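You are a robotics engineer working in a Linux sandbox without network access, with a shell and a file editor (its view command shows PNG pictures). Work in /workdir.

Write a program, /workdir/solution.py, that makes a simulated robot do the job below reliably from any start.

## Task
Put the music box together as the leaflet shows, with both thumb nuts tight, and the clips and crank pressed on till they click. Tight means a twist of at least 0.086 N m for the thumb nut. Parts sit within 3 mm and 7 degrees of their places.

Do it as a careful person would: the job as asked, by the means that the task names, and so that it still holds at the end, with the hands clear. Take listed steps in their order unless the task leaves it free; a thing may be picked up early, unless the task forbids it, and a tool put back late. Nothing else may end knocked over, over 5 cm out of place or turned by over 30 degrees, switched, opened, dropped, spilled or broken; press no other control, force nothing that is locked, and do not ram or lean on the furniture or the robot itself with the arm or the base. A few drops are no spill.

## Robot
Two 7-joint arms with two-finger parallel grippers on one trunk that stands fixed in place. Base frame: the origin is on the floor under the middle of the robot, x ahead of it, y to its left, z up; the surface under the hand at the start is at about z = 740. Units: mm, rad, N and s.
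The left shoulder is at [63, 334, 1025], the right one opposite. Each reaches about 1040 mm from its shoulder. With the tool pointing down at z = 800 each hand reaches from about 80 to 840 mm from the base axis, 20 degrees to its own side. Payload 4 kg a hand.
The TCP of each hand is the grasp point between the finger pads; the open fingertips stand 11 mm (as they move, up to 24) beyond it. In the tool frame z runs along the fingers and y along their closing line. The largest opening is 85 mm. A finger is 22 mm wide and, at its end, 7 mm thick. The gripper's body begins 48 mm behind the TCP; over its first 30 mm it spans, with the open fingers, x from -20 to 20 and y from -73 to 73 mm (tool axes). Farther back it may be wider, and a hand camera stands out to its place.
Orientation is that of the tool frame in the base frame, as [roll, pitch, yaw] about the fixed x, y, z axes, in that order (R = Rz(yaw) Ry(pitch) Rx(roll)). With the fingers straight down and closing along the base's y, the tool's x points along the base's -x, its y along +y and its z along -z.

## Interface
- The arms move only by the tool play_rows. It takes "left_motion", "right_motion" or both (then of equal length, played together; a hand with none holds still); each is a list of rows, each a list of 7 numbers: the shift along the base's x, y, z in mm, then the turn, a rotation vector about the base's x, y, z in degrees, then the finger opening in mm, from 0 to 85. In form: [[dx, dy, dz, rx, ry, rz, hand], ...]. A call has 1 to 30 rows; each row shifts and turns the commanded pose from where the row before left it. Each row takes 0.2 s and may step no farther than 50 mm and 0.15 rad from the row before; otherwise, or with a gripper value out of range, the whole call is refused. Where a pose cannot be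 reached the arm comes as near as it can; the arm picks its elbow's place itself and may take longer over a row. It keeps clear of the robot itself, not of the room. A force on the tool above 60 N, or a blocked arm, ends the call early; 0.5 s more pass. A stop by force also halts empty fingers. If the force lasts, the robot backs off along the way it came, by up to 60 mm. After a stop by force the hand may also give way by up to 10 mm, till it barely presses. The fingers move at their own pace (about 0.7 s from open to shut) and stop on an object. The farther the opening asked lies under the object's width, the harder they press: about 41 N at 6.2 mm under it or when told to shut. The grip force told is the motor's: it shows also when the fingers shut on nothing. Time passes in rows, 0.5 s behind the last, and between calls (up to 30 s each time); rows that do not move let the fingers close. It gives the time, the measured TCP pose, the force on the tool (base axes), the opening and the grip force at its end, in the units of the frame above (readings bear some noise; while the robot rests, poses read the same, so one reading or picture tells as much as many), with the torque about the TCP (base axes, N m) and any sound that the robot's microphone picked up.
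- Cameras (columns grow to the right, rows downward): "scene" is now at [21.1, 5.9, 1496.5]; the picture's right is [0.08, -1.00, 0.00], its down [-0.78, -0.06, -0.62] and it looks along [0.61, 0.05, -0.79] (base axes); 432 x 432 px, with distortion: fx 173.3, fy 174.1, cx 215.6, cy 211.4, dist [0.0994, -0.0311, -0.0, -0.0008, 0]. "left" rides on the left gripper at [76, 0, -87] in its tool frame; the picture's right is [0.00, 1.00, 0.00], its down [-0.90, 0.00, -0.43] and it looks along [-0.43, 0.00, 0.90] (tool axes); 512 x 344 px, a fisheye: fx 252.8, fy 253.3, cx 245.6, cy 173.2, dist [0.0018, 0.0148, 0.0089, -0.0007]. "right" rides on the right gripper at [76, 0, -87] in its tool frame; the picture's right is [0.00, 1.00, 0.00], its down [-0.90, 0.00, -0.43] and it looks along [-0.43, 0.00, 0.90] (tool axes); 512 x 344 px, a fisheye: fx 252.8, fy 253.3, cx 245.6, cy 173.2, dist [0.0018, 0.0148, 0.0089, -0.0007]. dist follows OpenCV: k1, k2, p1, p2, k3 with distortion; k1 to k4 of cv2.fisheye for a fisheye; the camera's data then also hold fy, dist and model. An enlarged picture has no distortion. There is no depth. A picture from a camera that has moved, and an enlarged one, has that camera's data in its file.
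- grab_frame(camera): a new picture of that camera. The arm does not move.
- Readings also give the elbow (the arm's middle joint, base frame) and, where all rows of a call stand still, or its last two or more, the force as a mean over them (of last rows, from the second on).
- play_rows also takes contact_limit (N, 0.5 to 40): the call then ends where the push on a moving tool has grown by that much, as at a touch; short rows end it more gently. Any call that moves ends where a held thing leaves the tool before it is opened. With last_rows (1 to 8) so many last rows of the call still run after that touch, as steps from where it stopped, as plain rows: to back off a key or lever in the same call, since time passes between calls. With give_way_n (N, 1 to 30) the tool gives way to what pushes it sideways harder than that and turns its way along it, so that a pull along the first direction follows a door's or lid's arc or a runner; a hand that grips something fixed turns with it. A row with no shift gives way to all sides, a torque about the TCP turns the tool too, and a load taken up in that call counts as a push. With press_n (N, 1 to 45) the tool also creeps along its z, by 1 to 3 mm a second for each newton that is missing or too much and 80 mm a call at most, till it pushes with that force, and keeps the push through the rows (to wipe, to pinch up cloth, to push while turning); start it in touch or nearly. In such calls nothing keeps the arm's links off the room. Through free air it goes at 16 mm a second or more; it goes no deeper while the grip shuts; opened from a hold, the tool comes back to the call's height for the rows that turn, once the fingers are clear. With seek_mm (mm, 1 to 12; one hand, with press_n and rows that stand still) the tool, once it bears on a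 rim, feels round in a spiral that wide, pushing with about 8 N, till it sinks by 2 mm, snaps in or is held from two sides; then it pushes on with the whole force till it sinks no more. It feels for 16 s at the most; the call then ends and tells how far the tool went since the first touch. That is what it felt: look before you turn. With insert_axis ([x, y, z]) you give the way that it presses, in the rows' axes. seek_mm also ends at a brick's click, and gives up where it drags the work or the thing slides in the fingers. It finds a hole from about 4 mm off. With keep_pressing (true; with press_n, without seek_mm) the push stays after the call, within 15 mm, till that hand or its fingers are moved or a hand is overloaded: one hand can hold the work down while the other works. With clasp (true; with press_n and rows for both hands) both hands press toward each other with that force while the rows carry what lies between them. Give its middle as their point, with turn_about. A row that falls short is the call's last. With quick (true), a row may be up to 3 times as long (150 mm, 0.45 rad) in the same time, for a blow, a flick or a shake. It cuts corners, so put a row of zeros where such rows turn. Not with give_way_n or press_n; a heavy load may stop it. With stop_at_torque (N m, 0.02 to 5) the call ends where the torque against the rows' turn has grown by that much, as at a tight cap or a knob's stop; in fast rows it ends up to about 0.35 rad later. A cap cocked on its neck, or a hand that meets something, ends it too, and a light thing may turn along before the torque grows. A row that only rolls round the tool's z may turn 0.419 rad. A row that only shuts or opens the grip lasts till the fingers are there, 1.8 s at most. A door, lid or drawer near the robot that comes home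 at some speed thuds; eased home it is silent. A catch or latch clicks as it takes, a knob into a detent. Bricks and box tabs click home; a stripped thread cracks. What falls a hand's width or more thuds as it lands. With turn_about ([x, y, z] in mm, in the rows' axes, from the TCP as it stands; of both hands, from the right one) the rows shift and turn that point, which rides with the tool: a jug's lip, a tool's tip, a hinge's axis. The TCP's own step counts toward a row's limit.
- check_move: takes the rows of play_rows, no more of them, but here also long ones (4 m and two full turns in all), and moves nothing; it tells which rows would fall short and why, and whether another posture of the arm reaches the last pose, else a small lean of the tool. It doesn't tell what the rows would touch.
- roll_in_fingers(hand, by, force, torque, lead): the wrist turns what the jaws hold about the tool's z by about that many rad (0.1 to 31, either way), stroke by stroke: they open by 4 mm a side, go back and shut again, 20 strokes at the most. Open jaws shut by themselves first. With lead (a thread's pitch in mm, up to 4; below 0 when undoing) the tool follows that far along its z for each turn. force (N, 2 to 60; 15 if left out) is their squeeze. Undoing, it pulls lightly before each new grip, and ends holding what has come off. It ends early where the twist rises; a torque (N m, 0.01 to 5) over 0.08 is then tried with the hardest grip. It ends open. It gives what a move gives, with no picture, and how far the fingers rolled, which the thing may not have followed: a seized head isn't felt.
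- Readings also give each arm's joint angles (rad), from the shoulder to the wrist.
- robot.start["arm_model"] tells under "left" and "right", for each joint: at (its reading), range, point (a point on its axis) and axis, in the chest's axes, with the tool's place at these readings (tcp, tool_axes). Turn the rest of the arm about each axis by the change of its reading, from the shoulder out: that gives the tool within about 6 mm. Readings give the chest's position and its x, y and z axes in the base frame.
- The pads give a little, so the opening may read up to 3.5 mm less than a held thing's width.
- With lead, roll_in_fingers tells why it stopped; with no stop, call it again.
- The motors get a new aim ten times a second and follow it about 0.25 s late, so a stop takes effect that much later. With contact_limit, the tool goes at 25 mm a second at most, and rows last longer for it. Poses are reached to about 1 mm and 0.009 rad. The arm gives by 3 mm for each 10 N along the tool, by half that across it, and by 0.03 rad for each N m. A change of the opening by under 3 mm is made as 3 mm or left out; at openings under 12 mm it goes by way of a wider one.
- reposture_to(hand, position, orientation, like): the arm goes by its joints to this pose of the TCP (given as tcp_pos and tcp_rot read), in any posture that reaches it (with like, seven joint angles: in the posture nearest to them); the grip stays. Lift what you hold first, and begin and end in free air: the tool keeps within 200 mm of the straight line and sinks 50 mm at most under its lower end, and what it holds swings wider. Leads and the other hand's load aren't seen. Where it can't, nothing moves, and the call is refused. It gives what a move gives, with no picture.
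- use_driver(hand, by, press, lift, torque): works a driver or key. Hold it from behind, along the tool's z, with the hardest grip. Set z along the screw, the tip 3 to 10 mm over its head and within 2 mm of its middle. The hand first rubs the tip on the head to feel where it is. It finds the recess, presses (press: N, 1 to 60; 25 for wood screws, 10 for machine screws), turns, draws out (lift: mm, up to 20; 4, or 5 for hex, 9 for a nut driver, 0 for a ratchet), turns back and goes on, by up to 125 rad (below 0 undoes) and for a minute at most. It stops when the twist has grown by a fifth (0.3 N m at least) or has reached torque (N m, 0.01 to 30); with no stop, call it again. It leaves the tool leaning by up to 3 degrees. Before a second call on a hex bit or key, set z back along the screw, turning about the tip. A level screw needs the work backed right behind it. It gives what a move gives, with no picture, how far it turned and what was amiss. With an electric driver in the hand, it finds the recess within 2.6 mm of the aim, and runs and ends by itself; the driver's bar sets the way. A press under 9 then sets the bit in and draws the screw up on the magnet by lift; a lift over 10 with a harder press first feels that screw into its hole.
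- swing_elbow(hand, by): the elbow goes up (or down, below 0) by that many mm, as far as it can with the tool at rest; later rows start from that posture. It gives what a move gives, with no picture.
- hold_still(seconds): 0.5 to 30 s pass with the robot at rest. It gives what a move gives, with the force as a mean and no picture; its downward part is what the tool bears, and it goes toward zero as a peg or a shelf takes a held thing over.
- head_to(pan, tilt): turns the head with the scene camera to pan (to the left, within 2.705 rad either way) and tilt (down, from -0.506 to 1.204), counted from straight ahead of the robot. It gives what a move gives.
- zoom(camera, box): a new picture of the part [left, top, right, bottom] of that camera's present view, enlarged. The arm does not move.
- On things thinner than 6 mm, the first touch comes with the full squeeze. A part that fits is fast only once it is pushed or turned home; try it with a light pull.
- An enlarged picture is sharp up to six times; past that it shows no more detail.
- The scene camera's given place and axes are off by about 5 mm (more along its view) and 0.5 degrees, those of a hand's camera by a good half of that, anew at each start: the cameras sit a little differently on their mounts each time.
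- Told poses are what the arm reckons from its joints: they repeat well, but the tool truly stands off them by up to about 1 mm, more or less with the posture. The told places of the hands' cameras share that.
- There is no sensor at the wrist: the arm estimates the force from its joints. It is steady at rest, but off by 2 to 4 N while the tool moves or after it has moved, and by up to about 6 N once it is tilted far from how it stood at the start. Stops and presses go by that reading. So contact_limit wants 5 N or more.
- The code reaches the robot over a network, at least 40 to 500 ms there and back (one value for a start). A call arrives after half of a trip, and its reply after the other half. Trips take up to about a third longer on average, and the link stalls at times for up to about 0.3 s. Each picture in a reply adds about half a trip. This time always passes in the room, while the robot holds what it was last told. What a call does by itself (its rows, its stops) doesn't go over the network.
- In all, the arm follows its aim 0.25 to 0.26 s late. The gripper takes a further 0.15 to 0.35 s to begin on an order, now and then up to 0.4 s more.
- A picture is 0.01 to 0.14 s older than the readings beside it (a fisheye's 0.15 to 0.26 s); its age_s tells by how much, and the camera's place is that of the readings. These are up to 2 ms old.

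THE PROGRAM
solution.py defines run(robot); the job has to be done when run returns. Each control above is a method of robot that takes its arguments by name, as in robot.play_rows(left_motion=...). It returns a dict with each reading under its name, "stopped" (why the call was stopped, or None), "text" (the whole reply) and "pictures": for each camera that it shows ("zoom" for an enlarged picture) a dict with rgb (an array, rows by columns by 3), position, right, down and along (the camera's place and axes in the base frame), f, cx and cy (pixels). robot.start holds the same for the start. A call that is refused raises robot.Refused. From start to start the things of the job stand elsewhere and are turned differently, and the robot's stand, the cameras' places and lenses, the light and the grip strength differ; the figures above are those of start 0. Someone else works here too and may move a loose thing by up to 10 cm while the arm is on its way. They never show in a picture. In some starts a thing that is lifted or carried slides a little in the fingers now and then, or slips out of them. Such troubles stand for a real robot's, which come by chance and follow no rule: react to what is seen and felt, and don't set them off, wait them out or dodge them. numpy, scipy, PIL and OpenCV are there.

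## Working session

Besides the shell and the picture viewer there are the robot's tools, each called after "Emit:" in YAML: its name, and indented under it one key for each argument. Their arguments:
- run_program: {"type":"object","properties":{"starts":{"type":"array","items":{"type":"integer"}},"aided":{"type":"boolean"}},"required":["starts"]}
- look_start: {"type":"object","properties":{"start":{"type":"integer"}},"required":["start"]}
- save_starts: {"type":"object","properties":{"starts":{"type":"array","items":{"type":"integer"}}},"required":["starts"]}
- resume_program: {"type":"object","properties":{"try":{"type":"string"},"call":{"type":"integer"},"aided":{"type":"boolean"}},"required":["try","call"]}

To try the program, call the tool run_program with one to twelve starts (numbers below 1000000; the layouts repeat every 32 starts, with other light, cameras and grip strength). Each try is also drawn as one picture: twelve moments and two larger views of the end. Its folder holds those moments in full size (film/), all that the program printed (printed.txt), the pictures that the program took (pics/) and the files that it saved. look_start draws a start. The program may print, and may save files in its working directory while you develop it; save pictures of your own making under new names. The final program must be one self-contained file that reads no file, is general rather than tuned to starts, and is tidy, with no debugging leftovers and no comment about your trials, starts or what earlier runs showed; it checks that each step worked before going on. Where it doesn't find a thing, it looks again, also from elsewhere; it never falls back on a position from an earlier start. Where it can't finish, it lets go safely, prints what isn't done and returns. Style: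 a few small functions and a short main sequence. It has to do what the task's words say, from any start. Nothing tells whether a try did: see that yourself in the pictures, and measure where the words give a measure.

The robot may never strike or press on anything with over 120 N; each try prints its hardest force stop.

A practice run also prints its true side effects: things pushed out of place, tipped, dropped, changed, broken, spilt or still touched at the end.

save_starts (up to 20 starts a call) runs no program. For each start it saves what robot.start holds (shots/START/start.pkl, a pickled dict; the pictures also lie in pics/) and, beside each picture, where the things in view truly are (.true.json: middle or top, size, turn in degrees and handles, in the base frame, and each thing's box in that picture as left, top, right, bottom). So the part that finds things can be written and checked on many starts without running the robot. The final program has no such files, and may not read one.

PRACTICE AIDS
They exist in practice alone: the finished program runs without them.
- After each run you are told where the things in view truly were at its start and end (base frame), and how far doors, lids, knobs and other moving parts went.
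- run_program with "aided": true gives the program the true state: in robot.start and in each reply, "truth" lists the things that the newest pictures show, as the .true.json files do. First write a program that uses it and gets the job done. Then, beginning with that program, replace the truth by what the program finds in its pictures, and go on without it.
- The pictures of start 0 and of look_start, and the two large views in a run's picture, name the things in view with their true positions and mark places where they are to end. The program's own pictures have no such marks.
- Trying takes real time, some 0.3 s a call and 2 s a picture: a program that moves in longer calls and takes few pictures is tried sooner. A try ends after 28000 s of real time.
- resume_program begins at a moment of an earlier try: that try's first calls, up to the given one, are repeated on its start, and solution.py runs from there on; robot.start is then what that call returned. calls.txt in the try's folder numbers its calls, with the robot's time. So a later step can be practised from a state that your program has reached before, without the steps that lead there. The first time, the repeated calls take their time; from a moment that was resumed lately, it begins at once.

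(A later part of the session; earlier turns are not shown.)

```bash
cd /workdir && wc -l src/*.py && cat src/30_vision.py
```

```text
  329 src/10_geometry.py
  139 src/20_parts.py
  284 src/30_vision.py
  166 src/40_arms.py
  181 src/50_planning.py
  211 src/60_bench.py
  459 src/70_skills.py
 1769 total
# ---------------------------------------------------------------- pictures

def screened(screens, points, eye):
    """Which points are hidden from an eye by any of some (shape, pose, margin)."""
    hidden = np.zeros(len(points), bool)
    for shape, pose, margin in screens:
        hidden |= shape.hides(apply(inv(pose), points), apply(inv(pose), eye), margin)
    return hidden


class View:
    """An enlarged picture with the pose of its camera."""

    def __init__(self, picture):
        axes = Rotation.from_matrix(np.column_stack([picture[k] for k in ('right', 'down', 'along')])).as_matrix()
        self.pose = frame(picture['position'], axes)
        self.f, self.centre = picture['f'], np.array([picture['cx'], picture['cy']])
        self.rgb = np.asarray(picture['rgb'], np.float32)
        self.size = np.array(self.rgb.shape[1::-1])
        self.screens = []
        self.slopes = {}

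    @property
    def eye(self):
        return self.pose[:3, 3]

    def within(self, pose):
        """The same view in the frame of a pose."""
        view = copy.copy(self)
        view.pose, view.screens = inv(pose) @ self.pose, [(shape, inv(pose) @ at, margin) for shape, at, margin in self.screens]
        return view

    def flatten(self, local):
        return self.centre + self.f * local[..., :2] / np.maximum(local[..., 2:], 1)

    def project(self, points):
        return self.flatten((points - self.eye) @ self.pose[:3, :3])

    def rays(self, pixels):
        flat = (np.asarray(pixels) - self.centre) / self.f
        return unit(flat @ self.pose[:3, :2].T + self.pose[:3, 2])

    def at_height(self, pixels, height):
        rays = self.rays(pixels)
        return self.eye + rays * ((height - self.eye[2]) / np.minimum(rays[..., 2:], -1e-3))

    def scale(self, point):
        """Pixels to a millimetre at a point."""
        return self.f / max(dot(point - self.eye, self.pose[:3, 2]), 1)

    def shows(self, points):
        """Which points are in the picture and not behind the things listed as its screens."""
        pixels = self.project(points)
        return ((pixels > 3) & (pixels < self.size - 4)).all(-1) & ~screened(self.screens, points, self.eye)

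    @cached_property
    def colours(self):
        """For each pixel, one bit for each of the colours that it may be."""
        tones = np.log(cv2.GaussianBlur(self.rgb, (0, 0), 0.7) + 8) @ np.array([[1 / 3, 1, 0], [1 / 3, -1, 1], [1 / 3, 0, -1]])
        usual_mat = np.array([4.35, -0.09, -0.14])
        mat = (np.abs(tones - usual_mat) < (0.7, 0.1, 0.12)).all(-1)
        tones -= np.median(tones[mat], 0) if mat.mean() > 0.02 else usual_mat
        return sum(cv2.inRange(tones, *np.array(ends, float)) & 1 << bit for bit, ends in enumerate(COLOURS.values()))

    def slope(self, blur):
        """Gradients of brightness and, counting more since shadows leave it alone, of hue."""
        if blur not in self.slopes:
            tones = cv2.GaussianBlur((self.rgb + 20) ** 1.5, (0, 0), blur)
            gain = 0.11 * (blur + 0.5) / cv2.dilate(tones, np.ones((6 * blur + 1,) * 2))
            mix = np.array([[0.33, 1.2, 0.8], [0.34, -1.2, 0.8], [0.33, 0, -1.6]], np.float32)
            self.slopes[blur] = [cv2.Sobel(tones, -1, *order) * gain @ mix for order in ((1, 0), (0, 1))]
        return self.slopes[blur]

    def ridges(self, blur, faint):
        """Edge directions at twice their angle, about 1 long on an edge and fading beside it."""
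        if (blur, faint) not in self.slopes:
            across, down = self.slope(1)
            ridges = np.dstack([dot(down, down) - dot(across, across), -2 * dot(across, down)])
            ridges /= cv2.dilate(norm(ridges), np.ones((5, 5)))[..., None] + faint ** 2
            self.slopes[blur, faint] = cv2.GaussianBlur(ridges, (0, 0), blur) * np.hypot(blur / 1.2, 1)
        return self.slopes[blur, faint]

    def nearest_edges(self, pixels, normals, reach, faint):
        """How far along each normal the likeliest edge lies, and how clear it is (0 to 1)."""
        steps = np.linspace(-reach, reach, 2 * int(min(reach, 14)) + 3)
        where = (pixels[:, None] + steps[:, None] * normals[:, None]).astype(np.float32)
        across, down = (cv2.remap(g, where, None, cv2.INTER_LINEAR) for g in self.slope(2 if reach > 14 else 1))
        nx, ny = normals.T[:, :, None, None]
        strength = np.maximum(norm(across * nx + down * ny) - norm(down * nx - across * ny), 0)
        before, here, after = strength[:, :-2], strength[:, 1:-1], strength[:, 2:]
        clear = here ** 2 / (here ** 2 + faint ** 2) * (here >= before) * (here > after)
        best = np.arange(len(pixels)), np.argmax(clear * here ** 0.5 * np.exp(-1.5 * (steps[1:-1] / reach) ** 2), 1)
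        lean = (before - after)[best] / np.minimum(2 * (before - 2 * here + after)[best], -1e-9)
        return steps[1:-1][best[1]] + np.clip(lean, -1, 1) * (steps[1] - steps[0]), clear[best]


def behind(views, screens):
    """The same views, with more things known to be in the way."""
    views = [copy.copy(view) for view in views]
    for view in views:
        view.screens = view.screens + screens
    return views


def edge_errors(shape, pose, view, reach):
    """For the edge points in sight: the points, their pixels to a mm of movement, errors in pixels, weights, clarity."""
    points, tangents, weights = shape.outline(apply(inv(pose), view.eye))
    points, tangents = apply(pose, points), tangents @ pose[:3, :3].T
    shown = view.shows(points)
    if shown.sum() < 3:
        return None
    points, tangents, weights = points[shown], tangents[shown], weights[shown]
    pixels = view.project(points)
    along = view.project(points + 0.1 * tangents) - pixels
    normals = unit(along)[:, ::-1] * (1, -1)
    rates = np.stack([dot(view.project(points + 0.1 * axis) - pixels, normals) * 10 for axis in AXES], 1)
    errors, clear = view.nearest_edges(pixels, normals, reach, shape.faint)
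    return points, rates, errors, weights * np.minimum(10 * norm(along) / norm(rates), 1), clear


def fit(shape, pose, views, reaches=(4, 4, 3, 2, 1.5, 1, 1, 0.7, 0.7), doubt=(20, 20, 20, 15, 15, 15)):
    """Moves a pose till the shape's edges lie on those in the pictures; also gives the share of edges that do.

    doubt tells how far off the first pose may be: in degrees about the axes, and in mm along them.
    """
    first, shifts = pose, np.zeros((len(views), 3))
    slack = np.r_[np.radians(doubt[:3]), doubt[3:], np.full(shifts.size, 0.4 if len(views) > 1 else 0.01)]
    for reach in reaches:
        middle, normal = apply(pose, shape.middle), np.diag(slack ** -2.0)
        pull = normal @ np.r_[twist_between(pose, first, middle), -shifts.ravel()]
        matched, total = 0.0, 1e-9
        for i, view in enumerate(views):
            scale = view.scale(middle)
            pixels = max(reach * scale, 2.5)
            found = edge_errors(shape, frame(shifts[i]) @ pose, view, pixels)
            if found is None:
                continue
            points, rates, errors, weights, clear = found
            rows = np.zeros((len(points), len(pull)))
            rows[:, :3], rows[:, 3:6], rows[:, 6 + 3 * i:9 + 3 * i] = np.cross(points - middle, rates), rates, rates
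            trust = weights * clear / (errors ** 2 + (0.3 * pixels) ** 2) / 4
            normal += rows.T @ (rows * trust[:, None])
            pull += rows.T @ (errors * trust)
            matched += np.sum(weights * clear * np.exp(-0.5 * (errors / max(1.0, shape.rough * scale)) ** 2))
            total += weights.sum()
        step = np.linalg.solve(normal, pull)
        pose, shifts = nudged(pose, step[:6], middle), shifts + step[6:].reshape(-1, 3)
    return pose, matched / total


def likeness(shape, poses, view, blur, colour=None):
    """How well each of many poses explains a picture, from 0 to 1: by its edges and, if one is named, by colour."""
    def at(image, pixels):
        return cv2.remap(image, pixels, None, cv2.INTER_NEAREST)

    sights = np.einsum('nji,nj->ni', poses[:, :3, :3], view.eye - apply(poses, shape.middle))
    used, which = np.unique(np.argmax(sights @ SIGHTS.T, 1), return_inverse=True)
    points, colours = (np.array(column)[which] for column in zip(*map(shape.aspect, used)))
    local = apply((inv(view.pose) @ poses).astype(np.float32), points.astype(np.float32))
    edges, ahead, beside, skin = np.split(view.flatten(local).astype(np.float32), 4, 1)
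    dx, dy = np.moveaxis(ahead - edges, -1, 0)
    ridges = at(view.ridges(round(max(blur * view.scale(apply(poses[0], shape.middle)), 1)), shape.faint), edges)
    score = np.clip((ridges[..., 0] * (dx * dx - dy * dy) + ridges[..., 1] * 2 * dx * dy) / (dx * dx + dy * dy + 1e-9), 0, 1)
    if colour:
        spilt = at(view.colours, beside) >> list(COLOURS).index(colour) & 1
        score = 0.55 * score + 0.45 * (at(view.colours, skin) >> colours & 1) - 0.45 * spilt
    return score.mean(1)


def search(shape, poses, views, steps, blurs, colour=None):
    """Lets the likeliest of many poses climb by ever smaller random steps (degrees and mm); gives those that end best."""
    def rate(poses, blur):
        return sum(likeness(shape, poses, view, blur, colour) for view in views) / len(views)

    poses = poses[np.argsort(-rate(poses, blurs[0]))]
    for stage, blur in enumerate(blurs):
        poses = np.repeat(poses[:int(52 * 0.5 ** stage) + 8], 30, 0)
        twists = RANDOM.normal(size=(len(poses), 6)) * np.r_[np.radians(steps[:3]), steps[3:]] * 0.7 ** stage
        twists[::30] = 0
        poses = nudged(poses, twists, apply(poses, shape.middle))
        scores = rate(poses, blur).reshape(-1, 30)
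        order = np.argsort(-scores.max(1))
        poses = poses[30 * order + scores.argmax(1)[order]]
    return poses


def best(finds):
    """The one of some (pose, score) with the highest score."""
    return max(finds, key=lambda find: find[1], default=(None, 0))


def merit(shape, views, find):
    """Ranks (pose, score) of one shape so that each further edge that a pose explains counts for it."""
    (pose, score), length = find, 0
    for eye in (apply(inv(pose), view.eye) for view in views):
        points, tangents, weights = shape.outline(eye)
        length += weights @ norm(np.cross(tangents, unit(points - eye)))
    return score ** 2 * length


def match(shape, pose, views, doubt, colour=None, fine=0.7):
    """Finds a shape near a pose that may be off by so many degrees about, and mm along, the axes."""
    doubt, middle = np.array(doubt, float), apply(pose, shape.middle)
    usual, blurs = np.r_[np.radians(doubt[:3]), doubt[3:]], np.geomspace(max(doubt[3:].max() / 2.5, fine), fine * 0.7, 6)
    guesses = search(shape, nudged(pose, RANDOM.normal(size=(2500, 6)) * usual, middle), views, doubt / 3, blurs, colour)
    finds = [fit(shape, guess, views, fine * np.array([4, 3, 2, 2, 1.5, 1, 1]), doubt) for guess in (pose, *guesses[:5])]
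    return max(finds, key=lambda find: merit(shape, views, find) * 0.985 ** norm(twist_between(pose, find[0], middle) / usual) ** 2)


def resting(shape, up):
    """The pose in which a shape lies on the plane z = 0, its middle over the origin, with one of its directions up."""
    pose = tipping(up, Z) @ frame(-shape.middle)
    return frame(-Z * apply(pose, shape.cloud)[:, 2].min()) @ pose


def scattered(shape, up, count=1200):
    """Such poses turned at random, and leaning a little."""
    rest, leans = resting(shape, up), np.c_[RANDOM.normal(size=(count, 2)) * 3 / shape.radius, np.zeros((count, 4))]
    return turn(Z, RANDOM.uniform(0, 360, count)) @ nudged(rest, leans, apply(rest, shape.middle))


def patches(view, colour, area):
    """The pixels of each patch of a colour that shows, unscreened, over a level area between two corners."""
    mask = cv2.morphologyEx(view.colours >> list(COLOURS).index(colour) & 1, cv2.MORPH_OPEN, np.ones((3, 3)))
    pixels = np.argwhere(mask)[:, ::-1]
    places = view.at_height(pixels, area[0][2] + 10)
    pixels = pixels[view.shows(places) & ((places > area[0]) & (places < area[1]))[:, :2].all(1)]
    labels = cv2.connectedComponents(cv2.dilate(mask, np.ones((3, 3))))[1][pixels[:, 1], pixels[:, 0]]
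    return [pixels[labels == label] for label in np.unique(labels)]


def spot(shape, colour, ups, view, area):
    """Yields a pose and a score for each patch of a shape's colour in a picture, and each way that it may lie."""
    tinted = shape.skin[0][shape.skin[2] == list(COLOURS).index(colour)]
    face, step = np.sort(np.ptp(tinted, axis=0))[1:].prod(), max(1.5, shape.radius / 40)
    steps = np.r_[np.array([60, 60, 100]) * step / shape.radius, step, step, 0.3]
    for pixels, up in itertools.product(patches(view, colour, area), ups):
        if 0.06 < len(pixels) / view.scale(view.at_height(pixels.mean(0), area[0][2])) ** 2 / face < 4:
            poses = frame(Z * area[0][2]) @ scattered(shape, up)
            middles, aims = apply(poses, tinted.mean(0)), RANDOM.choice(pixels, (3, len(poses))).mean(0)
            poses = frame(view.at_height(aims, middles[:, 2:]) - middles) @ poses
            pose = search(shape, poses, [view], steps, step * np.array([1.5, 1.2, 0.9, 0.7]), colour)[0]
            pose, score = fit(shape, pose, [view], step * np.array([2, 2, 1.5, 1, 1]), 5 * steps)
            yield pose, 0.3 * score + 0.7 * likeness(shape, pose[None], view, 0, colour)[0]


def recognise(kind, pose, views):
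    """The pose and score of a part that lies near a pose, whichever way it is turned."""
    def rank(find):
        return merit(shape, views, find) * sum(likeness(shape, find[0][None], view, 0.5, kind.colour)[0] for view in views)

    shape, ups, step = kind.shape, kind.rests + kind.ups, max(1.5, kind.shape.radius / 40)
    steps = np.r_[np.ones(3) * 90 * step / shape.radius, np.ones(3) * step]
    area = apply(pose, shape.cloud).min(0) + np.array([(-150, -150, 0), (250, 250, 0)])
    spotted, _ = best(spot(shape, kind.colour, ups, views[0], area))
    finds = [match(shape, guess, views, np.r_[steps[:3], 4, 4, 8], kind.colour) for guess in (pose, spotted) if guess is not None]
    for doubt, coarse in (((5, 5, 8), 1.4), ((2.5, 2.5, 5), 1)):
        for turns in [scattered(shape, up, 3000) for up in ups] + [frame(axes=Rotation.random(6000, RANDOM).as_matrix())]:
            middles = apply(pose, shape.middle) + RANDOM.normal(size=(len(turns), 3)) * doubt
            guesses = search(shape, frame(middles - apply(turns, shape.middle)) @ turns, views, coarse * steps,
                             coarse * step * np.array([1.5, 1.1, 0.8, 0.6, 0.4]), kind.colour)
            finds += [fit(shape, guess, views, (3, 2, 2, 1.5, 1, 0.7, 0.7)) for guess in guesses[:2]]
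        pose, _ = max(finds, key=rank)
    flips = frame(shape.middle) @ flipped(spins(2)) @ frame(-shape.middle)
    return max(finds + [match(shape, guess, views, steps, kind.colour) for guess in pose @ flips], key=rank)


def in_hand(kind, pose, view):
    """The pose and score, in the tool's frame, of a held part that may have slid between the pads or, if round, rolled."""
    roll = 8 if kind in (CRANK, COVER) else 2.5
    still = fit(kind.shape, pose, [view], (1.5, 1.5, 1, 0.7, 0.5, 0.4, 0.4), (1.5, 2, 1.5, 0.6, 0.6, 0.6))
    slid = [match(kind.shape, pose, [view], (roll, turned, roll, way, roll / 3, way), fine=0.4) for turned, way in ((6, 2), (16, 5))]
    found, score = max(still, *slid, key=lambda find: merit(kind.shape, [view], find) * (1.25 if find is still else 1))
    return kind.like(found, pose), score


def slot_clarity(cover, view):
    """How clearly both sides of the slot show where they would be if the cover had this pose."""
    wall = SLOT + np.stack(np.meshgrid(spread(-8, 8, 0.25), 0, spread(-13, 15, 0.25)), -1)[0]
    tones = np.log(cv2.remap(view.rgb, view.project(apply(cover, wall)).astype(np.float32), None, cv2.INTER_LINEAR) + 8)
    steps = norm(np.median(np.gradient(cv2.GaussianBlur(tones, (0, 0), 3), axis=0), axis=1))
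    return steps.reshape(2, -1)[:, 8:-8].max(1).min()
```

```bash
cd /workdir && cat m_rec2.py && cat dd.py && cat dbg.py
```

```text
# recognise with disturbed first guesses, on records that were fitted well
from dd import *
import sys,time,os
np.set_printoptions(precision=1,suppress=True,linewidth=200)
if os.environ.get('V'): exec(open(os.environ['V']).read())
SH={k.name.split()[-1]:k for k in KIT}
for name in sys.argv[2:]:
    K=SH[name]; rng=np.random.default_rng(1); t=time.time(); bad=[]; n=0; hard=[]
    for d in recs('01[56]',name,True):
        if d['args']: continue
        if name=='clip' and d['id'] in('10d16','6d45','1d49','1d40','2d16') and d['score']<.75:
            p,s=recognise(K,d['prior'],d['views']); hard.append('%s:%.2f'%(d['id'],s)); continue
        if d['score']<{'clip':.84,'crank':.75,'drawer':.7}.get(name,.7) or (name=='drawer' and d['id'][:2]=='6d') or (n>=int(sys.argv[1]) and d['id']!='8d54'): continue
        mid=apply(d['pose'],K.shape.middle); prior=nudged(d['pose'],np.r_[rng.normal(size=3),np.clip(rng.normal(size=3),-1.5,1.5)*(6,6,9)],mid)
        p,s=recognise(K,prior,d['views']); p=K.like(p,d['pose']); n+=1
        a=apart(p,d['pose']); e=norm(apply(p,K.shape.middle)-mid)
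        if (a>12 and not (K is COVER and a>170)) or e>3: bad.append('%s:%.2f/%.2f(%.0f,%.0f)'%(d['id'],s,d['score'],a,e))
    print(name,len(bad),'of',n,'%.1fs'%((time.time()-t)/(n+len(hard))),*bad,'|',*hard,flush=True)
from dv import *
import pickle
def mkview(d):
    v=View.__new__(View); v.pose=d['pose']; v.f=d['f']; v.centre=d['centre']; v.rgb=d['rgb'].astype(np.float32); v.size=np.array(v.rgb.shape[1::-1]); v.slopes={}; v.tool=d['tool']
    v.screens=[] if v.tool is None else [(Shape(fingers(d.get('gap',85),tip_of(d.get('gap',85)))),v.tool,.7)]
    return v
def data(s):
    D=pickle.load(open(f'/workdir/data/{s}.pkl','rb')); D['views']=[(t,mkview(d)) for t,d in D['views']]; return D
def data2(s):
    D=data(s); c=D['case']@inv(D['case_head'])
    for t,v in D['views']:
        if t in('head','mid','wide'): v.told=v.pose; v.pose=c@v.pose
    return D
def of(D,tag): return [v for t,v in D['views'] if t==tag or t[0]==tag]
STARTS=(1,2,3,7,8,9,10,12,14,16,18)
KINDS={k.name:k for k in (CYLINDER,CLIP,FLYWHEEL,BLOCK,COMB,NUT,DRAWER,CRANK,COVER)}
GT=pickle.load(open('/workdir/data/gt.pkl','rb'))
def rec(path):
    d=pickle.load(open(path,'rb')); vs=[]
    for w in d['views']:
        v=mkview({**w,'tool':None}); v.tool=w['tool']
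        for bx,rd,p,m in w['screens']:
            s=Shape([]); s.boxes,s.rods=bx,rd; v.screens.append((s,p,m))
        vs.append(v)
    d['views']=vs; return d
def recs(run,name,stereo=None):
    import re
    for f in sorted(glob.glob(f'/workdir/runs/{run}*/log.txt')):
        for m in re.finditer(r' d(\d+) (match|recognise) %s ([\d.]+)'%name,open(f).read()):
            d=rec(f.replace('log.txt','d%03d.pkl'%int(m[1]))); d['id']=f.split('start')[1].split('/')[0]+'d'+m[1]
            if stereo is None or stereo==(len(d['views'])>1): yield d
# ---- development hooks (not part of the final program)
import pickle, time as _time, traceback
from PIL import Image
np.set_printoptions(precision=2,suppress=True,linewidth=200)
_LOG=open('log.txt','w'); _N=[0]; _CALLS=[0]; _T0=_time.process_time()
def log(*a): print(*a,file=_LOG,flush=True)
def brief(p): return f'{p[:3,3]} r{np.degrees(rotvec(p))}'
def _draw(view,items,size=512):
    im=(255*(view.rgb/255)**.75).astype(np.uint8); k=size/im.shape[0]; im=cv2.resize(im,None,fx=k,fy=k)
    for shape,pose in items:
        p,t,w=shape.outline(apply(inv(pose),view.eye)); p=apply(pose,p); s=view.shows(p)
        for (u,v),ww in zip((view.project(p[s])+.5)*k-.5,w[s]): cv2.circle(im,(int(u*16),int(v*16)),9,(0,255,0) if ww>.9 else (255,0,255),-1,cv2.LINE_AA,4)
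    return im
def shot(view,items,name):
    _N[0]+=1; im=_draw(view,items); cv2.putText(im,f'{_N[0]} {name}',(4,18),0,.6,(255,255,0),2); Image.fromarray(im).save(f'd{_N[0]:03d}.jpg',quality=88); return _N[0]
_NAMES={id(k.shape):k.name.split()[-1] for k in KIT}; _NAMES.update({id(CASE):'case',id(BOARD):'board'})
_depth=[0]
def _wrap(f):
    def g(shape,pose,views,*a,**k):
        _depth[0]+=1
        try: r=f(shape,pose,views,*a,**k)
        finally: _depth[0]-=1
        if _depth[0]==0:
            sh=getattr(shape,'shape',shape); nm=_NAMES.get(id(sh),'other')
            n=shot(views[-1],[(sh,r[0])],f'{nm} {r[1]:.2f}')
            kind=[k for k in KIT if k.shape is sh]; q=kind[0].like(r[0],pose) if kind else r[0]
            tw=twist_between(pose,q,apply(pose,sh.middle))
            log(f'  d{n} {f.__name__} {nm} {r[1]:.2f} at {apply(q,sh.middle)} moved {tw[3:]} {np.degrees(tw[:3])}')
            pickle.dump(dict(name=nm,prior=pose,pose=r[0],score=r[1],args=a,views=[dict(pose=v.pose,f=v.f,centre=v.centre,rgb=v.rgb.astype(np.uint8),tool=getattr(v,'tool',None),
              screens=[(s.boxes,s.rods,p,m) for s,p,m in v.screens]) for v in views]),open(f'd{n:03d}.pkl','wb')) if KEEP else 0
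        return r
    return g
KEEP=True
match=_wrap(match); recognise=_wrap(recognise)
_in_hand=in_hand
def in_hand(kind,pose,view):
    def match(shape,p,views):
        q,s=_in_hand(kind,pose,view); return view.tool@q,s
    q,s=_wrap(match)(kind.shape,view.tool@pose,[view.within(inv(view.tool))]); return inv(view.tool)@q,s
_SEEN={}
def _truth(r):
    try:
        T=r.get('truth') or []; T=T.get('things',T) if isinstance(T,dict) else T
        for t in T:
            p=np.array(t.get('centre',t.get('middle')),float); old=_SEEN.setdefault(t['name'],[])
            if not any(norm(p-q)<3.5 for q in old):
                old.append(p); log('  TRUTH',t['name'],apply(_ARMS[0].base,p).round(),{k:v for k,v in t.items() if 'yaw' in k or 'tilt' in k})
    except Exception as e: log('  truth?',e,str(r.get('truth'))[:200])
_fb=Bench.find_board
def find_board(self): _fb(self); _SEEN.clear(); log('LEAF',[apply(p,np.array([0,0,150.])).round() for s,p in self.fixtures[1:]],'kit',inv(self.arms[0].base)[:3,3].round())
Bench.find_board=find_board
_call=Link.call
def _logged(self,name,**a):
    _CALLS[0]+=1
    try: r=_call(self,name,**a)
    except Trouble as t: log('  REFUSED',t); raise
    _truth(r)
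    if name not in('zoom','head_to'):
        side=a.get('hand') or ('left' if 'left_motion' in a else 'right'); arm=[x for x in _ARMS if x.name==side][0]
        rows=np.array(a.get(side+'_motion',[[0]*7])); opts={k:v for k,v in a.items() if k not in('left_motion','right_motion','position','orientation','like','hand')}
        extra={k:(v[:75] if isinstance(v,str) else v) for k,v in r.items() if not k.startswith(('left','right','chest','head','stopped in')) and k not in('text','pictures','t','truth') and v}
        dj=(np.array(arm.read('joint angles'))-arm.posture(arm.pose)[0]+np.pi)%(2*np.pi)-np.pi
        log(f'{_CALLS[0]} {side[0]} {name[:4]} n{len(rows)} d{rows[:,:3].sum(0)} -> {arm.pose[:3,3]} F{np.array(arm.read("force")).round(1)} g{arm.read("finger_gap"):.1f}/{arm.read("grip_force"):.0f} dj{np.abs(dj).max():.2f}',opts or '',extra or '')
    return r
Link.call=_logged
_ARMS=[]; _ainit=Arm.__init__
def _ai(self,*a): _ainit(self,*a); _ARMS.append(self)
Arm.__init__=_ai
_choose=choose
def choose(bench,seat):
    t=_time.process_time(); part,m=_choose(bench,seat)
    log(f'PLAN {seat.kind.name} cost {m.cost:.2f} {m.arm.name} w{m.width} last={m.last} from {part.middle.round()} tilts {between(-(part.pose@m.grasp)[:3,2],Z):.0f} {between(-(m.end@m.grasp)[:3,2],Z):.0f} end {m.end[:3,3].round()} cpu {_time.process_time()-t:.0f}'); return part,m
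_insist=insist
def insist(bench,step,*a):
    log('=====',step.__name__,*[getattr(getattr(x,'kind',x),'name','') for x in a],'t',bench.link.readings['t']); return _insist(bench,step,*a)
_tinit=Trouble.__init__
def _ti(self,*a): _tinit(self,*a); log('TROUBLE',*a)
Trouble.__init__=_ti
_run=run
def run(robot):
    try: _run(robot)
    except Exception: log(traceback.format_exc()); print('crash')
    log('cpu',_time.process_time()-_T0)
```

```bash
cd /workdir && cat src/20_parts.py && cat src/60_bench.py
```

```text
# ---------------------------------------------------------------- the kit (x to the back, y to the left, z up)

MAT_Z = 748
POSTS = (18, 50), (18, -62)
STUDS = (-34, 16), (-34, -32)
BUSH = -26, 69
SLOT = 18, -87.5, 18


def rod(origin, axis, low, high, radius, colour, bevel=0.0):
    ends = [(low, radius - bevel), (low + bevel, radius), (high - bevel, radius), (high, radius - bevel)]
    return Lathe(origin, axis, ends if bevel else ends[1:3], colour)


def mirrored(low, high, axis, *rest):
    """A box and its mirror image."""
    flip = 1 - 2 * AXES[axis]
    return [Box(low, high, *rest), Box(np.minimum(flip * low, flip * high), np.maximum(flip * low, flip * high), *rest)]


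def spins(count):
    return turn(Z, np.arange(count) * 360 / count)


def flipped(turns):
    return np.concatenate([turns, turn(X, 180) @ turns])


@dataclass(eq=False)
class Kind:
    """One kind of part."""
    name: str
    shape: Shape
    colour: str             # the colour that it is spotted by
    twins: np.ndarray       # turns about its origin that make no difference
    rests: list             # its directions that may point up when it is set down
    ups: list               # others that may when it is found
    pinches: list           # the ways to take it: middle, closing lines, width
    axis: np.ndarray = None  # what it is round about

    def like(self, pose, other):
        """Of the poses that look the same as one, that which is turned most like another."""
        pose = (pose @ self.twins)[np.argmin(apart(pose @ self.twins, other))]
        if self.axis is None:
            return pose
        return frame(pose[:3, 3], (tipping(other[:3, :3] @ self.axis, pose[:3, :3] @ self.axis) @ other)[:3, :3])


CASE = Shape([
    Box((-68, -105, 3), (68, 105, 39), 'walnut', 3), Box((-49.9, -85, 37), (49.9, 85, 45.9), 'steel', 0.8),
    Panel((-68, -27.6, 8.4), (-68, 27.6, 32), -X), Panel((-68.3, -94.3, 14.5), (-68.3, -38, 27.3), -X),
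    Lathe((*BUSH, 0), 2, [(45.9, 7.85), (62, 7)], 'steel'), Hole((*BUSH, 62), Z, 2.55),
    *(Lathe((*stud, 0), 2, [(45.9, 2.87), (81.2, 2.87), (82, 2.1)], 'steel') for stud in STUDS),
    *(Box((x + a, y - 3.9, 45.9), (x + b, y + 3.9, top), 'steel', 0.5)
      for x, y in POSTS for a, b, top in ((-13, -3.3, 76), (-3.3, 3.3, 67), (3.3, 12.8, 76)))], 3)
BOARD = Shape([
    Box((-205, -420, -8), (115, 420, -0.3), 'pine', 2), Box((-199, -414, -1), (109, 414, 0), 'mat'),
    Box((-155, -205, 0), (-125, -175, 14), 'pine'), rod((-125, -275, 0), 2, 0, 10, 2.8, 'pine'),
    Box((-137, -375, 0), (-87, -335, 3), 'pine'), *(Box((-157, y, 0), (-108, y + 8, 8), 'pine') for y in (194, 218)),
    *(Box((x, y, 0), (x + 11, y + 8, 28), 'pine') for x in (40, 59) for y in (270, 382))], 5)
LEAFLET = Shape([Box((0, -210.5, 0), (2, 210.5, 301), 'steel')], 5)
CYLINDER = Kind('pin cylinder', Shape([
    rod(O, 1, -119, 64, 2.4, 'steel'), rod(O, 1, -51.5, 51.2, 5.1, 'steel'),
    rod(O, 1, -42.2, 37.9, 15.7, 'brass'), rod(O, 1, 37.9, 42.7, 17.8, 'brass')], 2.5, rough=0.6),
    'brass', turn(Y, np.arange(0, 360, 30)), [Z], [], [((0, y, 0), [X], 31.4) for y in (0, -15, 15)], Y)
CLIP = Kind('bearing clip', Shape([
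    Box((-16.7, -6, 7.5), (16.7, 6, 17), 'black', 1), *mirrored((13.2, -6, 0), (16.7, 6, 9), 0, 'black', 0.8)], 1.2),
    'black', spins(2), [Y, Z, -Z, X], [],
    [((0, 0, 9), [X], 33.4), ((3, 0, 11), [Y, -Y], 12), ((0, 0, 12.25), [Z, -Z], 9.5), ((12, 0, 8.5), [Z, -Z], 17)])
FLYWHEEL = Kind('flywheel', Shape([
    Lathe(O, 2, [(0, 1.7), (0.6, 2.35), (24, 2.35)], 'steel'), rod(O, 2, 24, 36, 11, 'red', 1), rod(O, 2, 36, 38, 3, 'red')], 1.2),
    'red', spins(24), [unit(X + 0.37 * Z)], [Z, X, -Z], [((0, 0, 30), [Y], 22), ((8, 0, 30), [Z, -Z], 12), ((0, 0, 10), [Y], 4.7)], Z)
BLOCK = Kind('comb block', Shape([
    Box((-11, -35, -10), (11, 35, 10), 'copper', 0.6), *(Hole(y * Y + 10 * side, side, 3.6) for y in (-24, 24) for side in (Z, -Z))], 2),
    'copper', flipped(spins(2)), [Z], [X, Y], [(O, [X], 22), (15 * Y, [X], 22), (O, [Y], 70), (O, [Z], 20)])
COMB = Kind('steel comb', Shape([
    Box((-11, -35, 0), (10.8, 35, 6), 'steel', 0.5), Box((10.8, -33.7, 3.2), (33.3, 33.7, 5), 'steel'),
    *(Hole((0, y, z), side, 3.6) for y in (-24, 24) for z, side in ((0, -Z), (6, Z)))], 2),
    'steel', spins(1), [Z, X], [-Z], [((0, 0, 3), [Y, -Y], 70), *(((0, y, 3), [Z, -Z], 6) for y in (-24, 0, 24))])
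NUT = Kind('thumb nut', Shape([rod(O, 2, -7.5, 7.5, 11.05, 'brass', 1.55), *(Hole(7.5 * side, side, 3.35) for side in (Z, -Z))], 1.2),
           'brass', flipped(spins(18)), [Z], [X, unit(Z + 0.6 * X)], [(O, [Y], 22), (O, [Z], 15)], Z)
DRAWER = Kind('trinket drawer', Shape([
    Box((0, -27, 0), (66, 27, 3), 'pine', 1), *mirrored((0, 24, 3), (66, 27, 22), 1, 'pine', 1),
    *(Box((x, -24, 3), (x + 3, 24, 22), 'pine', 1) for x in (0, 63)), Box((-6.2, -31, -2), (0, 31, 26.3), 'copper', 2),
    Lathe((0, 0, 12), 0, [(-18.2, 4.4), (-16.8, 5.9), (-14.2, 5.9), (-12.2, 3), (-6, 3)], 'brass')], 2.5, faint=0.012),
    'copper', spins(1), [Z, -X], [-Z, Y, -Y],
    [*(((x, 0, 11), [Y, -Y], 54) for x in (16, 28, 45)), *(((20, y, 11), [Z, -Z], 22) for y in (-20, 20)),
     *(((29.9, y, 11), [X, -X], 72.2) for y in (-20, 20))])
CRANK = Kind('crank', Shape([
    rod(O, 2, 0, 17.2, 7.95, 'brass'), Hole(O, -Z, 3.3), Box((0, -4.8, 12.7), (30, 4.8, 16.6), 'brass', 0.6),
    Lathe((26, 0, 0), 2, [(16.6, 4), (19.8, 6.4), (36, 6.4), (39.2, 4)], 'black')], 1.2),
    'brass', spins(1), [unit(Z - 0.57 * X), Y, -Y], [unit(X + 0.2 * Z), -unit(X + 0.1 * Z), -unit(Z - 0.9 * X), Z],
    [((0, 0, 5), spins(24)[:, :3, 0], 16), ((26, 0, 28), spins(24)[:, :3, 0], 12.8), ((0, 0, 8.6), [Z, -Z], 17.2)])
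COVER = Kind('clear cover', Shape([
    Box((-53.8, -88.8, 0), (53.8, 88.8, 61.5), 'glass'),
    Lathe(O, 2, [(61.5, 8.5), (63.5, 5.4), (69.8, 5.4), (72.8, 8.8), (80.4, 8.8), (82, 7.3)], 'brass')], 2.5, faint=0.008),
    'brass', spins(1), [Z], [], [((0, 0, 76.5), spins(24)[:, :3, 0], 17.6)])


# ---------------------------------------------------------------- the gripper (tool axes)

OPEN = 85.0


def tip_of(gap):
    """How far the fingertips stand beyond the TCP."""
    return np.sqrt(57.15 ** 2 - (gap / 2 - 5.2) ** 2) - 32.3


def pads(gap):
    half, tip = gap / 2, tip_of(gap)
    return Shape([*mirrored((-10.85, half, tip - 37.2), (10.85, half + 6.7, tip - 12), 1, 'black'),
                  *mirrored((-10.85, half, tip - 17), (10.85, half + 6.7, tip), 1, 'black', (0, 4.5, 0))], 1)


def fingers(gap, tip):
    """The pads, and the links behind them."""
    half = gap / 2
    sizes = ((11, 0, 7.5, 38, 0), (7.5, 7, 11, 20, 5), (7.5, 7, 15, 45, 20), (15, 1, 22, 55, 38), (15, 1, 34, 65, 44),
             (20, 0, max(34, 52 - half), 80, 56), (20, 0, max(34, 68 - half), 120, 72))
    return [box for x, inner, outer, back, front in sizes
            for box in mirrored((-x, half + inner, tip - back), (x, half + outer, tip - front), 1, 'black')]


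@cache
def hand_points(width, play):
    """Points on the fingers' ends, their links and the rest of the hand, as it shuts on a width from some play a side."""
    solids = fingers(min(width + 2 * play, OPEN), tip_of(width))
    ends, shut = (Shape(boxes, 4).edges[0] for boxes in (solids[:4], fingers(width, tip_of(width))[:2]))
    ends = np.vstack([ends, shut[np.abs(shut[:, 1]) < width / 2 + 1]])
    return ends[ends[:, 2] > tip_of(width) - 30], Shape(solids[4:10], 9).edges[0], Shape(solids[10:] + BODY, 16).cloud


BODY = [Box((-20, -42, -100), (20, 42, -48), 'black'), Box((-56, -20, -122), (-20, 20, -85), 'black'),
        Box((38, -15, -130), (103, 15, -85), 'black'), Box((38, -45, -175), (85, 45, -138), 'black'),
        rod(O, 2, -220, -100, 39, 'black'), rod(O, 2, -330, -220, 58, 'black')]
HAND = Shape(fingers(50, 20) + BODY, 6)


# ---------------------------------------------------------------- what is known of the table

STEREO = 42
TABLE = np.array([(-290, -600, -2), (260, 600, -2)])
CASE_TOP = np.array([(-75, -110, 46), (90, 110, 46)])
KIT = {CYLINDER: 1, COMB: 1, BLOCK: 1, DRAWER: 1, COVER: 1, FLYWHEEL: 1, CRANK: 1, NUT: 2, CLIP: 2}


@dataclass(eq=False)
class Part:
    kind: Kind
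    pose: np.ndarray
    measured: bool = False
    fitted: bool = False

    @property
    def middle(self):
        return apply(self.pose, self.kind.shape.middle)

    def among(self, parts):
        return any(other.kind is self.kind and norm(other.middle - self.middle) < 12 for other in parts)


class Bench:
    def __init__(self, robot):
        self.link = Link(robot)
        self.head, self.arms = Camera(self.link, 'scene'), [Arm(self.link, name) for name in ('left', 'right')]
        self.fixtures, self.parts, self.mistakes, self.last_seen = [(BOARD, frame())], [], [], {}
        self.case, self.busy = frame(), list(self.arms)
        self.poor_eyes = []     # from where a look has been of no use in this step
        self.doubts = []        # the parts, as they then lay, that a hand has given up on in this step
        self.hold = None        # what a hand holds
        self.offered = None     # what has been brought to its seat, and may be in it

    def things(self, but=None):
        return [(CASE, self.case), *self.fixtures, *((part.kind.shape, part.pose) for part in self.parts if part is not but)]

    def screens(self, margin, but=None):
        return [(shape.opaque, pose, margin) for shape, pose in self.things(but)]

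    def nearest_arm(self, point):
        return min(self.arms, key=lambda arm: norm(apply(arm.base, arm.shoulder) - point) - 60 * (arm in self.busy))

    def clear(self, but=None):
        """Sends the arms, or all but one, aside."""
        for arm in self.busy:
            if arm is not but:
                if arm.pose[2, 3] < 150:
                    arm.glide(*route(arm, Terrain(self.things()), arm.home))
                arm.go_home()
        self.busy = [but] if but else []

    def travel(self, arm, tool, gap=0):
        """Takes a hand, with what it holds, over everything to a pose; it arrives with the fingers at a gap."""
        self.clear(arm)
        part, load = (self.hold.part, [self.hold.load()]) if self.hold else (None, [])
        terrain = Terrain(self.things(part))
        rise = 20 - terrain.room(arm.pose, hand_points(0, 0)[0], 20)
        if gap < arm.gap and rise > 0:
            arm.glide(backed(arm.pose, rise), pace=10)
        arm.raise_elbow()
        arm.set_gap(min(gap, arm.gap))
        arm.glide(*route(arm, terrain, tool, load))
        arm.set_gap(gap)

    def head_pictures(self):
        self.clear()
        sights = apply(inv(self.head.base @ self.head_pose), np.array([(-35, y, 10) for y in (420, 140, -140, -420)]))
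        return [self.head.zoom(sight[:2] / sight[2], 0) for sight in sights]

    def hand_pictures(self, point, radius, but=None, arm=None, sides=(-STEREO, STEREO), facing=O):
        """Pictures of a ball of space, from a little apart, and not from where a look has been of no use."""
        arm, views = arm or self.nearest_arm(point), []
        distance = np.clip(1.5 * radius + 130, 235, 380)
        tool = viewpoint(arm, Terrain(self.things()), self.screens(2, but), point, distance, self.poor_eyes, facing)
        for side in sides:
            self.travel(arm, tool @ frame(side * Y), OPEN)
            views.append(arm.picture(point, radius))
        return views

    def find_board(self):
        """Finds the board with the case, and the leaflet behind it, with the head."""
        self.clear()
        for pan, tilt in ((0, 0.85), (0.4, 0.8), (-0.4, 0.8)):
            self.link.call('head_to', pan=pan, tilt=tilt)
            view = self.head.zoom(np.zeros(2), 0.72)
            self.head_pose = inv(self.head.base) @ view.pose
            case, score = best(spot(CASE, 'walnut', [Z], view, np.array([(300, -700, 0), (1100, 700, 0)])))
            if score > 0.5:
                both = Shape(CASE.solids + BOARD.solids, 5)
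                kit, score = best(match(both, levelled(case) @ spin, [view], (0.3, 0.3, 2, 8, 8, 8), 'mat', 2) for spin in spins(2))
            if score > 0.55:
                self.head.base, view.pose = inv(kit) @ self.head.base, inv(kit) @ view.pose
                for arm in self.arms:
                    arm.base = inv(levelled(kit)) @ arm.base
                leaflet, score = best(spot(LEAFLET, 'steel', [turn(Y, -30)[:3, 2]], view, np.array([(120, -700, -2), (1200, 700, 0)])))
                self.fixtures += [(LEAFLET, leaflet)] if score > 0.4 else []
                return
        raise Trouble('the case is nowhere to be seen')

    def align(self, arm):
        """Finds how an arm's camera sits, and where the kit is for that arm."""
        for y in (230, 330, 160):
            self.travel(arm, viewpoint(arm, Terrain(self.things()), [], np.array([-40, y * arm.outward, 0]), 300), OPEN)
            if arm.calibrate():
                views = self.hand_pictures(apply(self.case, 45 * Z), 135, arm=arm)
                case, score = match(CASE, self.case, views, (0.01, 0.01, 1, 7, 7, 2), 'walnut')
                if score > 0.55:
                    arm.base = self.case @ inv(raised(levelled(case), case[2, 3])) @ arm.base
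                    return
                self.poor_eyes.append(views[0].eye)
                self.sight_case(views)
        raise Trouble(f'the {arm.name} camera does not show the fingers and the case clearly')

    def sight_case(self, views):
        """Where the case is for the arm that took some pictures. It may slide on the mat, so note is taken of it."""
        views, case, score = behind(views, self.screens(2)[2:]), None, 0.5
        for turned, shifted, colour in ((0.4, 1.5, None), (4, 15, 'walnut'), (12, 50, 'walnut')):
            if score < 0.62:
                found = match(CASE, self.case, views, (0.3, 0.3, turned, shifted, shifted, 1.5), colour, fine=0.5)
                case, score = best([(case, score + 0.05 * bool(colour)), found])
        if case is None:
            raise Trouble('the case is not to be seen')
        self.move_case(case)
        return raised(case, -case[2, 3] / 2)    # one picture tells its height no better than the mat does

    def find_case(self):
        """Looks at the case afresh, since a mishap may have pushed it far."""
        views = self.hand_pictures(apply(self.case, 45 * Z), 190)
        with suppress(Trouble):
            return self.sight_case(views)
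        case, score = best(spot(CASE, 'walnut', [Z], views[0], TABLE + 2 * Z))
        if score > 0.4:
            self.move_case(min(case @ spins(2), key=lambda case: apart(case, self.case)))
        return self.sight_case(views)

    def move_case(self, case):
        for part in (part for part in self.parts if part.fitted):
            part.pose = levelled(case) @ inv(self.case) @ part.pose
        self.case = levelled(case)

    def doubt(self, part):
        """Takes note that a part has to be measured anew; tells whether that has been done before where it lies."""
        part.measured, again = False, part.among(self.doubts)
        self.doubts.append(copy.copy(part))
        return again

    def missing(self, kind):
        return KIT[kind] - sum(part.kind is kind for part in self.parts)

    def sort_out(self, views, least, areas=(TABLE,)):
        """Takes note of the missing parts that pictures seem to show, the large ones first."""
        for kind in filter(self.missing, KIT):
            finds = [find for view, area in itertools.product(behind(views, self.screens(3)), areas)
                     for find in spot(kind.shape, kind.colour, kind.rests + kind.ups, view, area)]
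            for pose, score in sorted(finds, key=lambda find: -find[1]):
                part = Part(kind, pose)
                if score > least and self.missing(kind) and not part.among(self.parts + self.mistakes):
                    self.parts.append(part)

    def inspect(self, part):
        """Measures a part's pose from close by, or strikes it off if it isn't there."""
        kind, pose = part.kind, part.pose
        for _ in range(2):
            middle = Part(kind, pose).middle
            views = behind(self.hand_pictures(middle, kind.shape.radius + 14, part), self.screens(-2, part))
            pose, score = recognise(kind, pose, views)
            if score < 0.4 or norm(Part(kind, pose).middle - middle) < 10:
                break
        if score < 0.55 or Part(kind, pose).among(other for other in self.parts if other is not part):
            self.lose(part)
            self.mistakes.append(part)
            self.poor_eyes.append(views[0].eye)
        else:
            part.pose, part.measured = self.slot_right(part, pose) if kind is COVER else kind.like(pose, frame()), True

    def slot_right(self, cover, pose):
        """A pose of the cover, turned half round if the other end shows the slot more clearly."""
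        def clarity(pose):
            return slot_clarity(pose, *self.hand_pictures(apply(pose, np.array(SLOT)), 45, cover, sides=[0], facing=-pose[:3, 1]))

        cover.pose = pose
        return max(pose @ spins(2), key=clarity)

    def lose(self, part):
        self.parts.remove(part)
        self.last_seen[part.kind] = part.middle * (1, 1, 0)

    def searches(self, kind):
        """Yields pictures, ever more thorough ones, with the least score that counts in them and where to look."""
        if kind in self.last_seen:
            yield self.hand_pictures(self.last_seen[kind], 160), 0.55, (TABLE, CASE_TOP)
        yield self.head_pictures(), 0.45, (TABLE,)
        for y, x in itertools.product((0, 220, 440, -220, -440), (-150, 90)):
            yield self.hand_pictures(np.array([x, y, 0]), 180, sides=[0]), 0.5, (TABLE, CASE_TOP)

    def locate(self, kind):
        """Looks till all parts of a kind are found and measured, or there's nowhere left to look."""
        searches, pictures, self.mistakes = self.searches(kind), None, []
        while True:
            unsure = [part for part in self.parts if part.kind is kind and not part.measured]
            for part in unsure:
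                self.inspect(part)
            if not self.missing(kind):
                return
            pictures = pictures if pictures and unsure else next(searches, None)
            if not pictures:
                return
            self.sort_out(*pictures)
```

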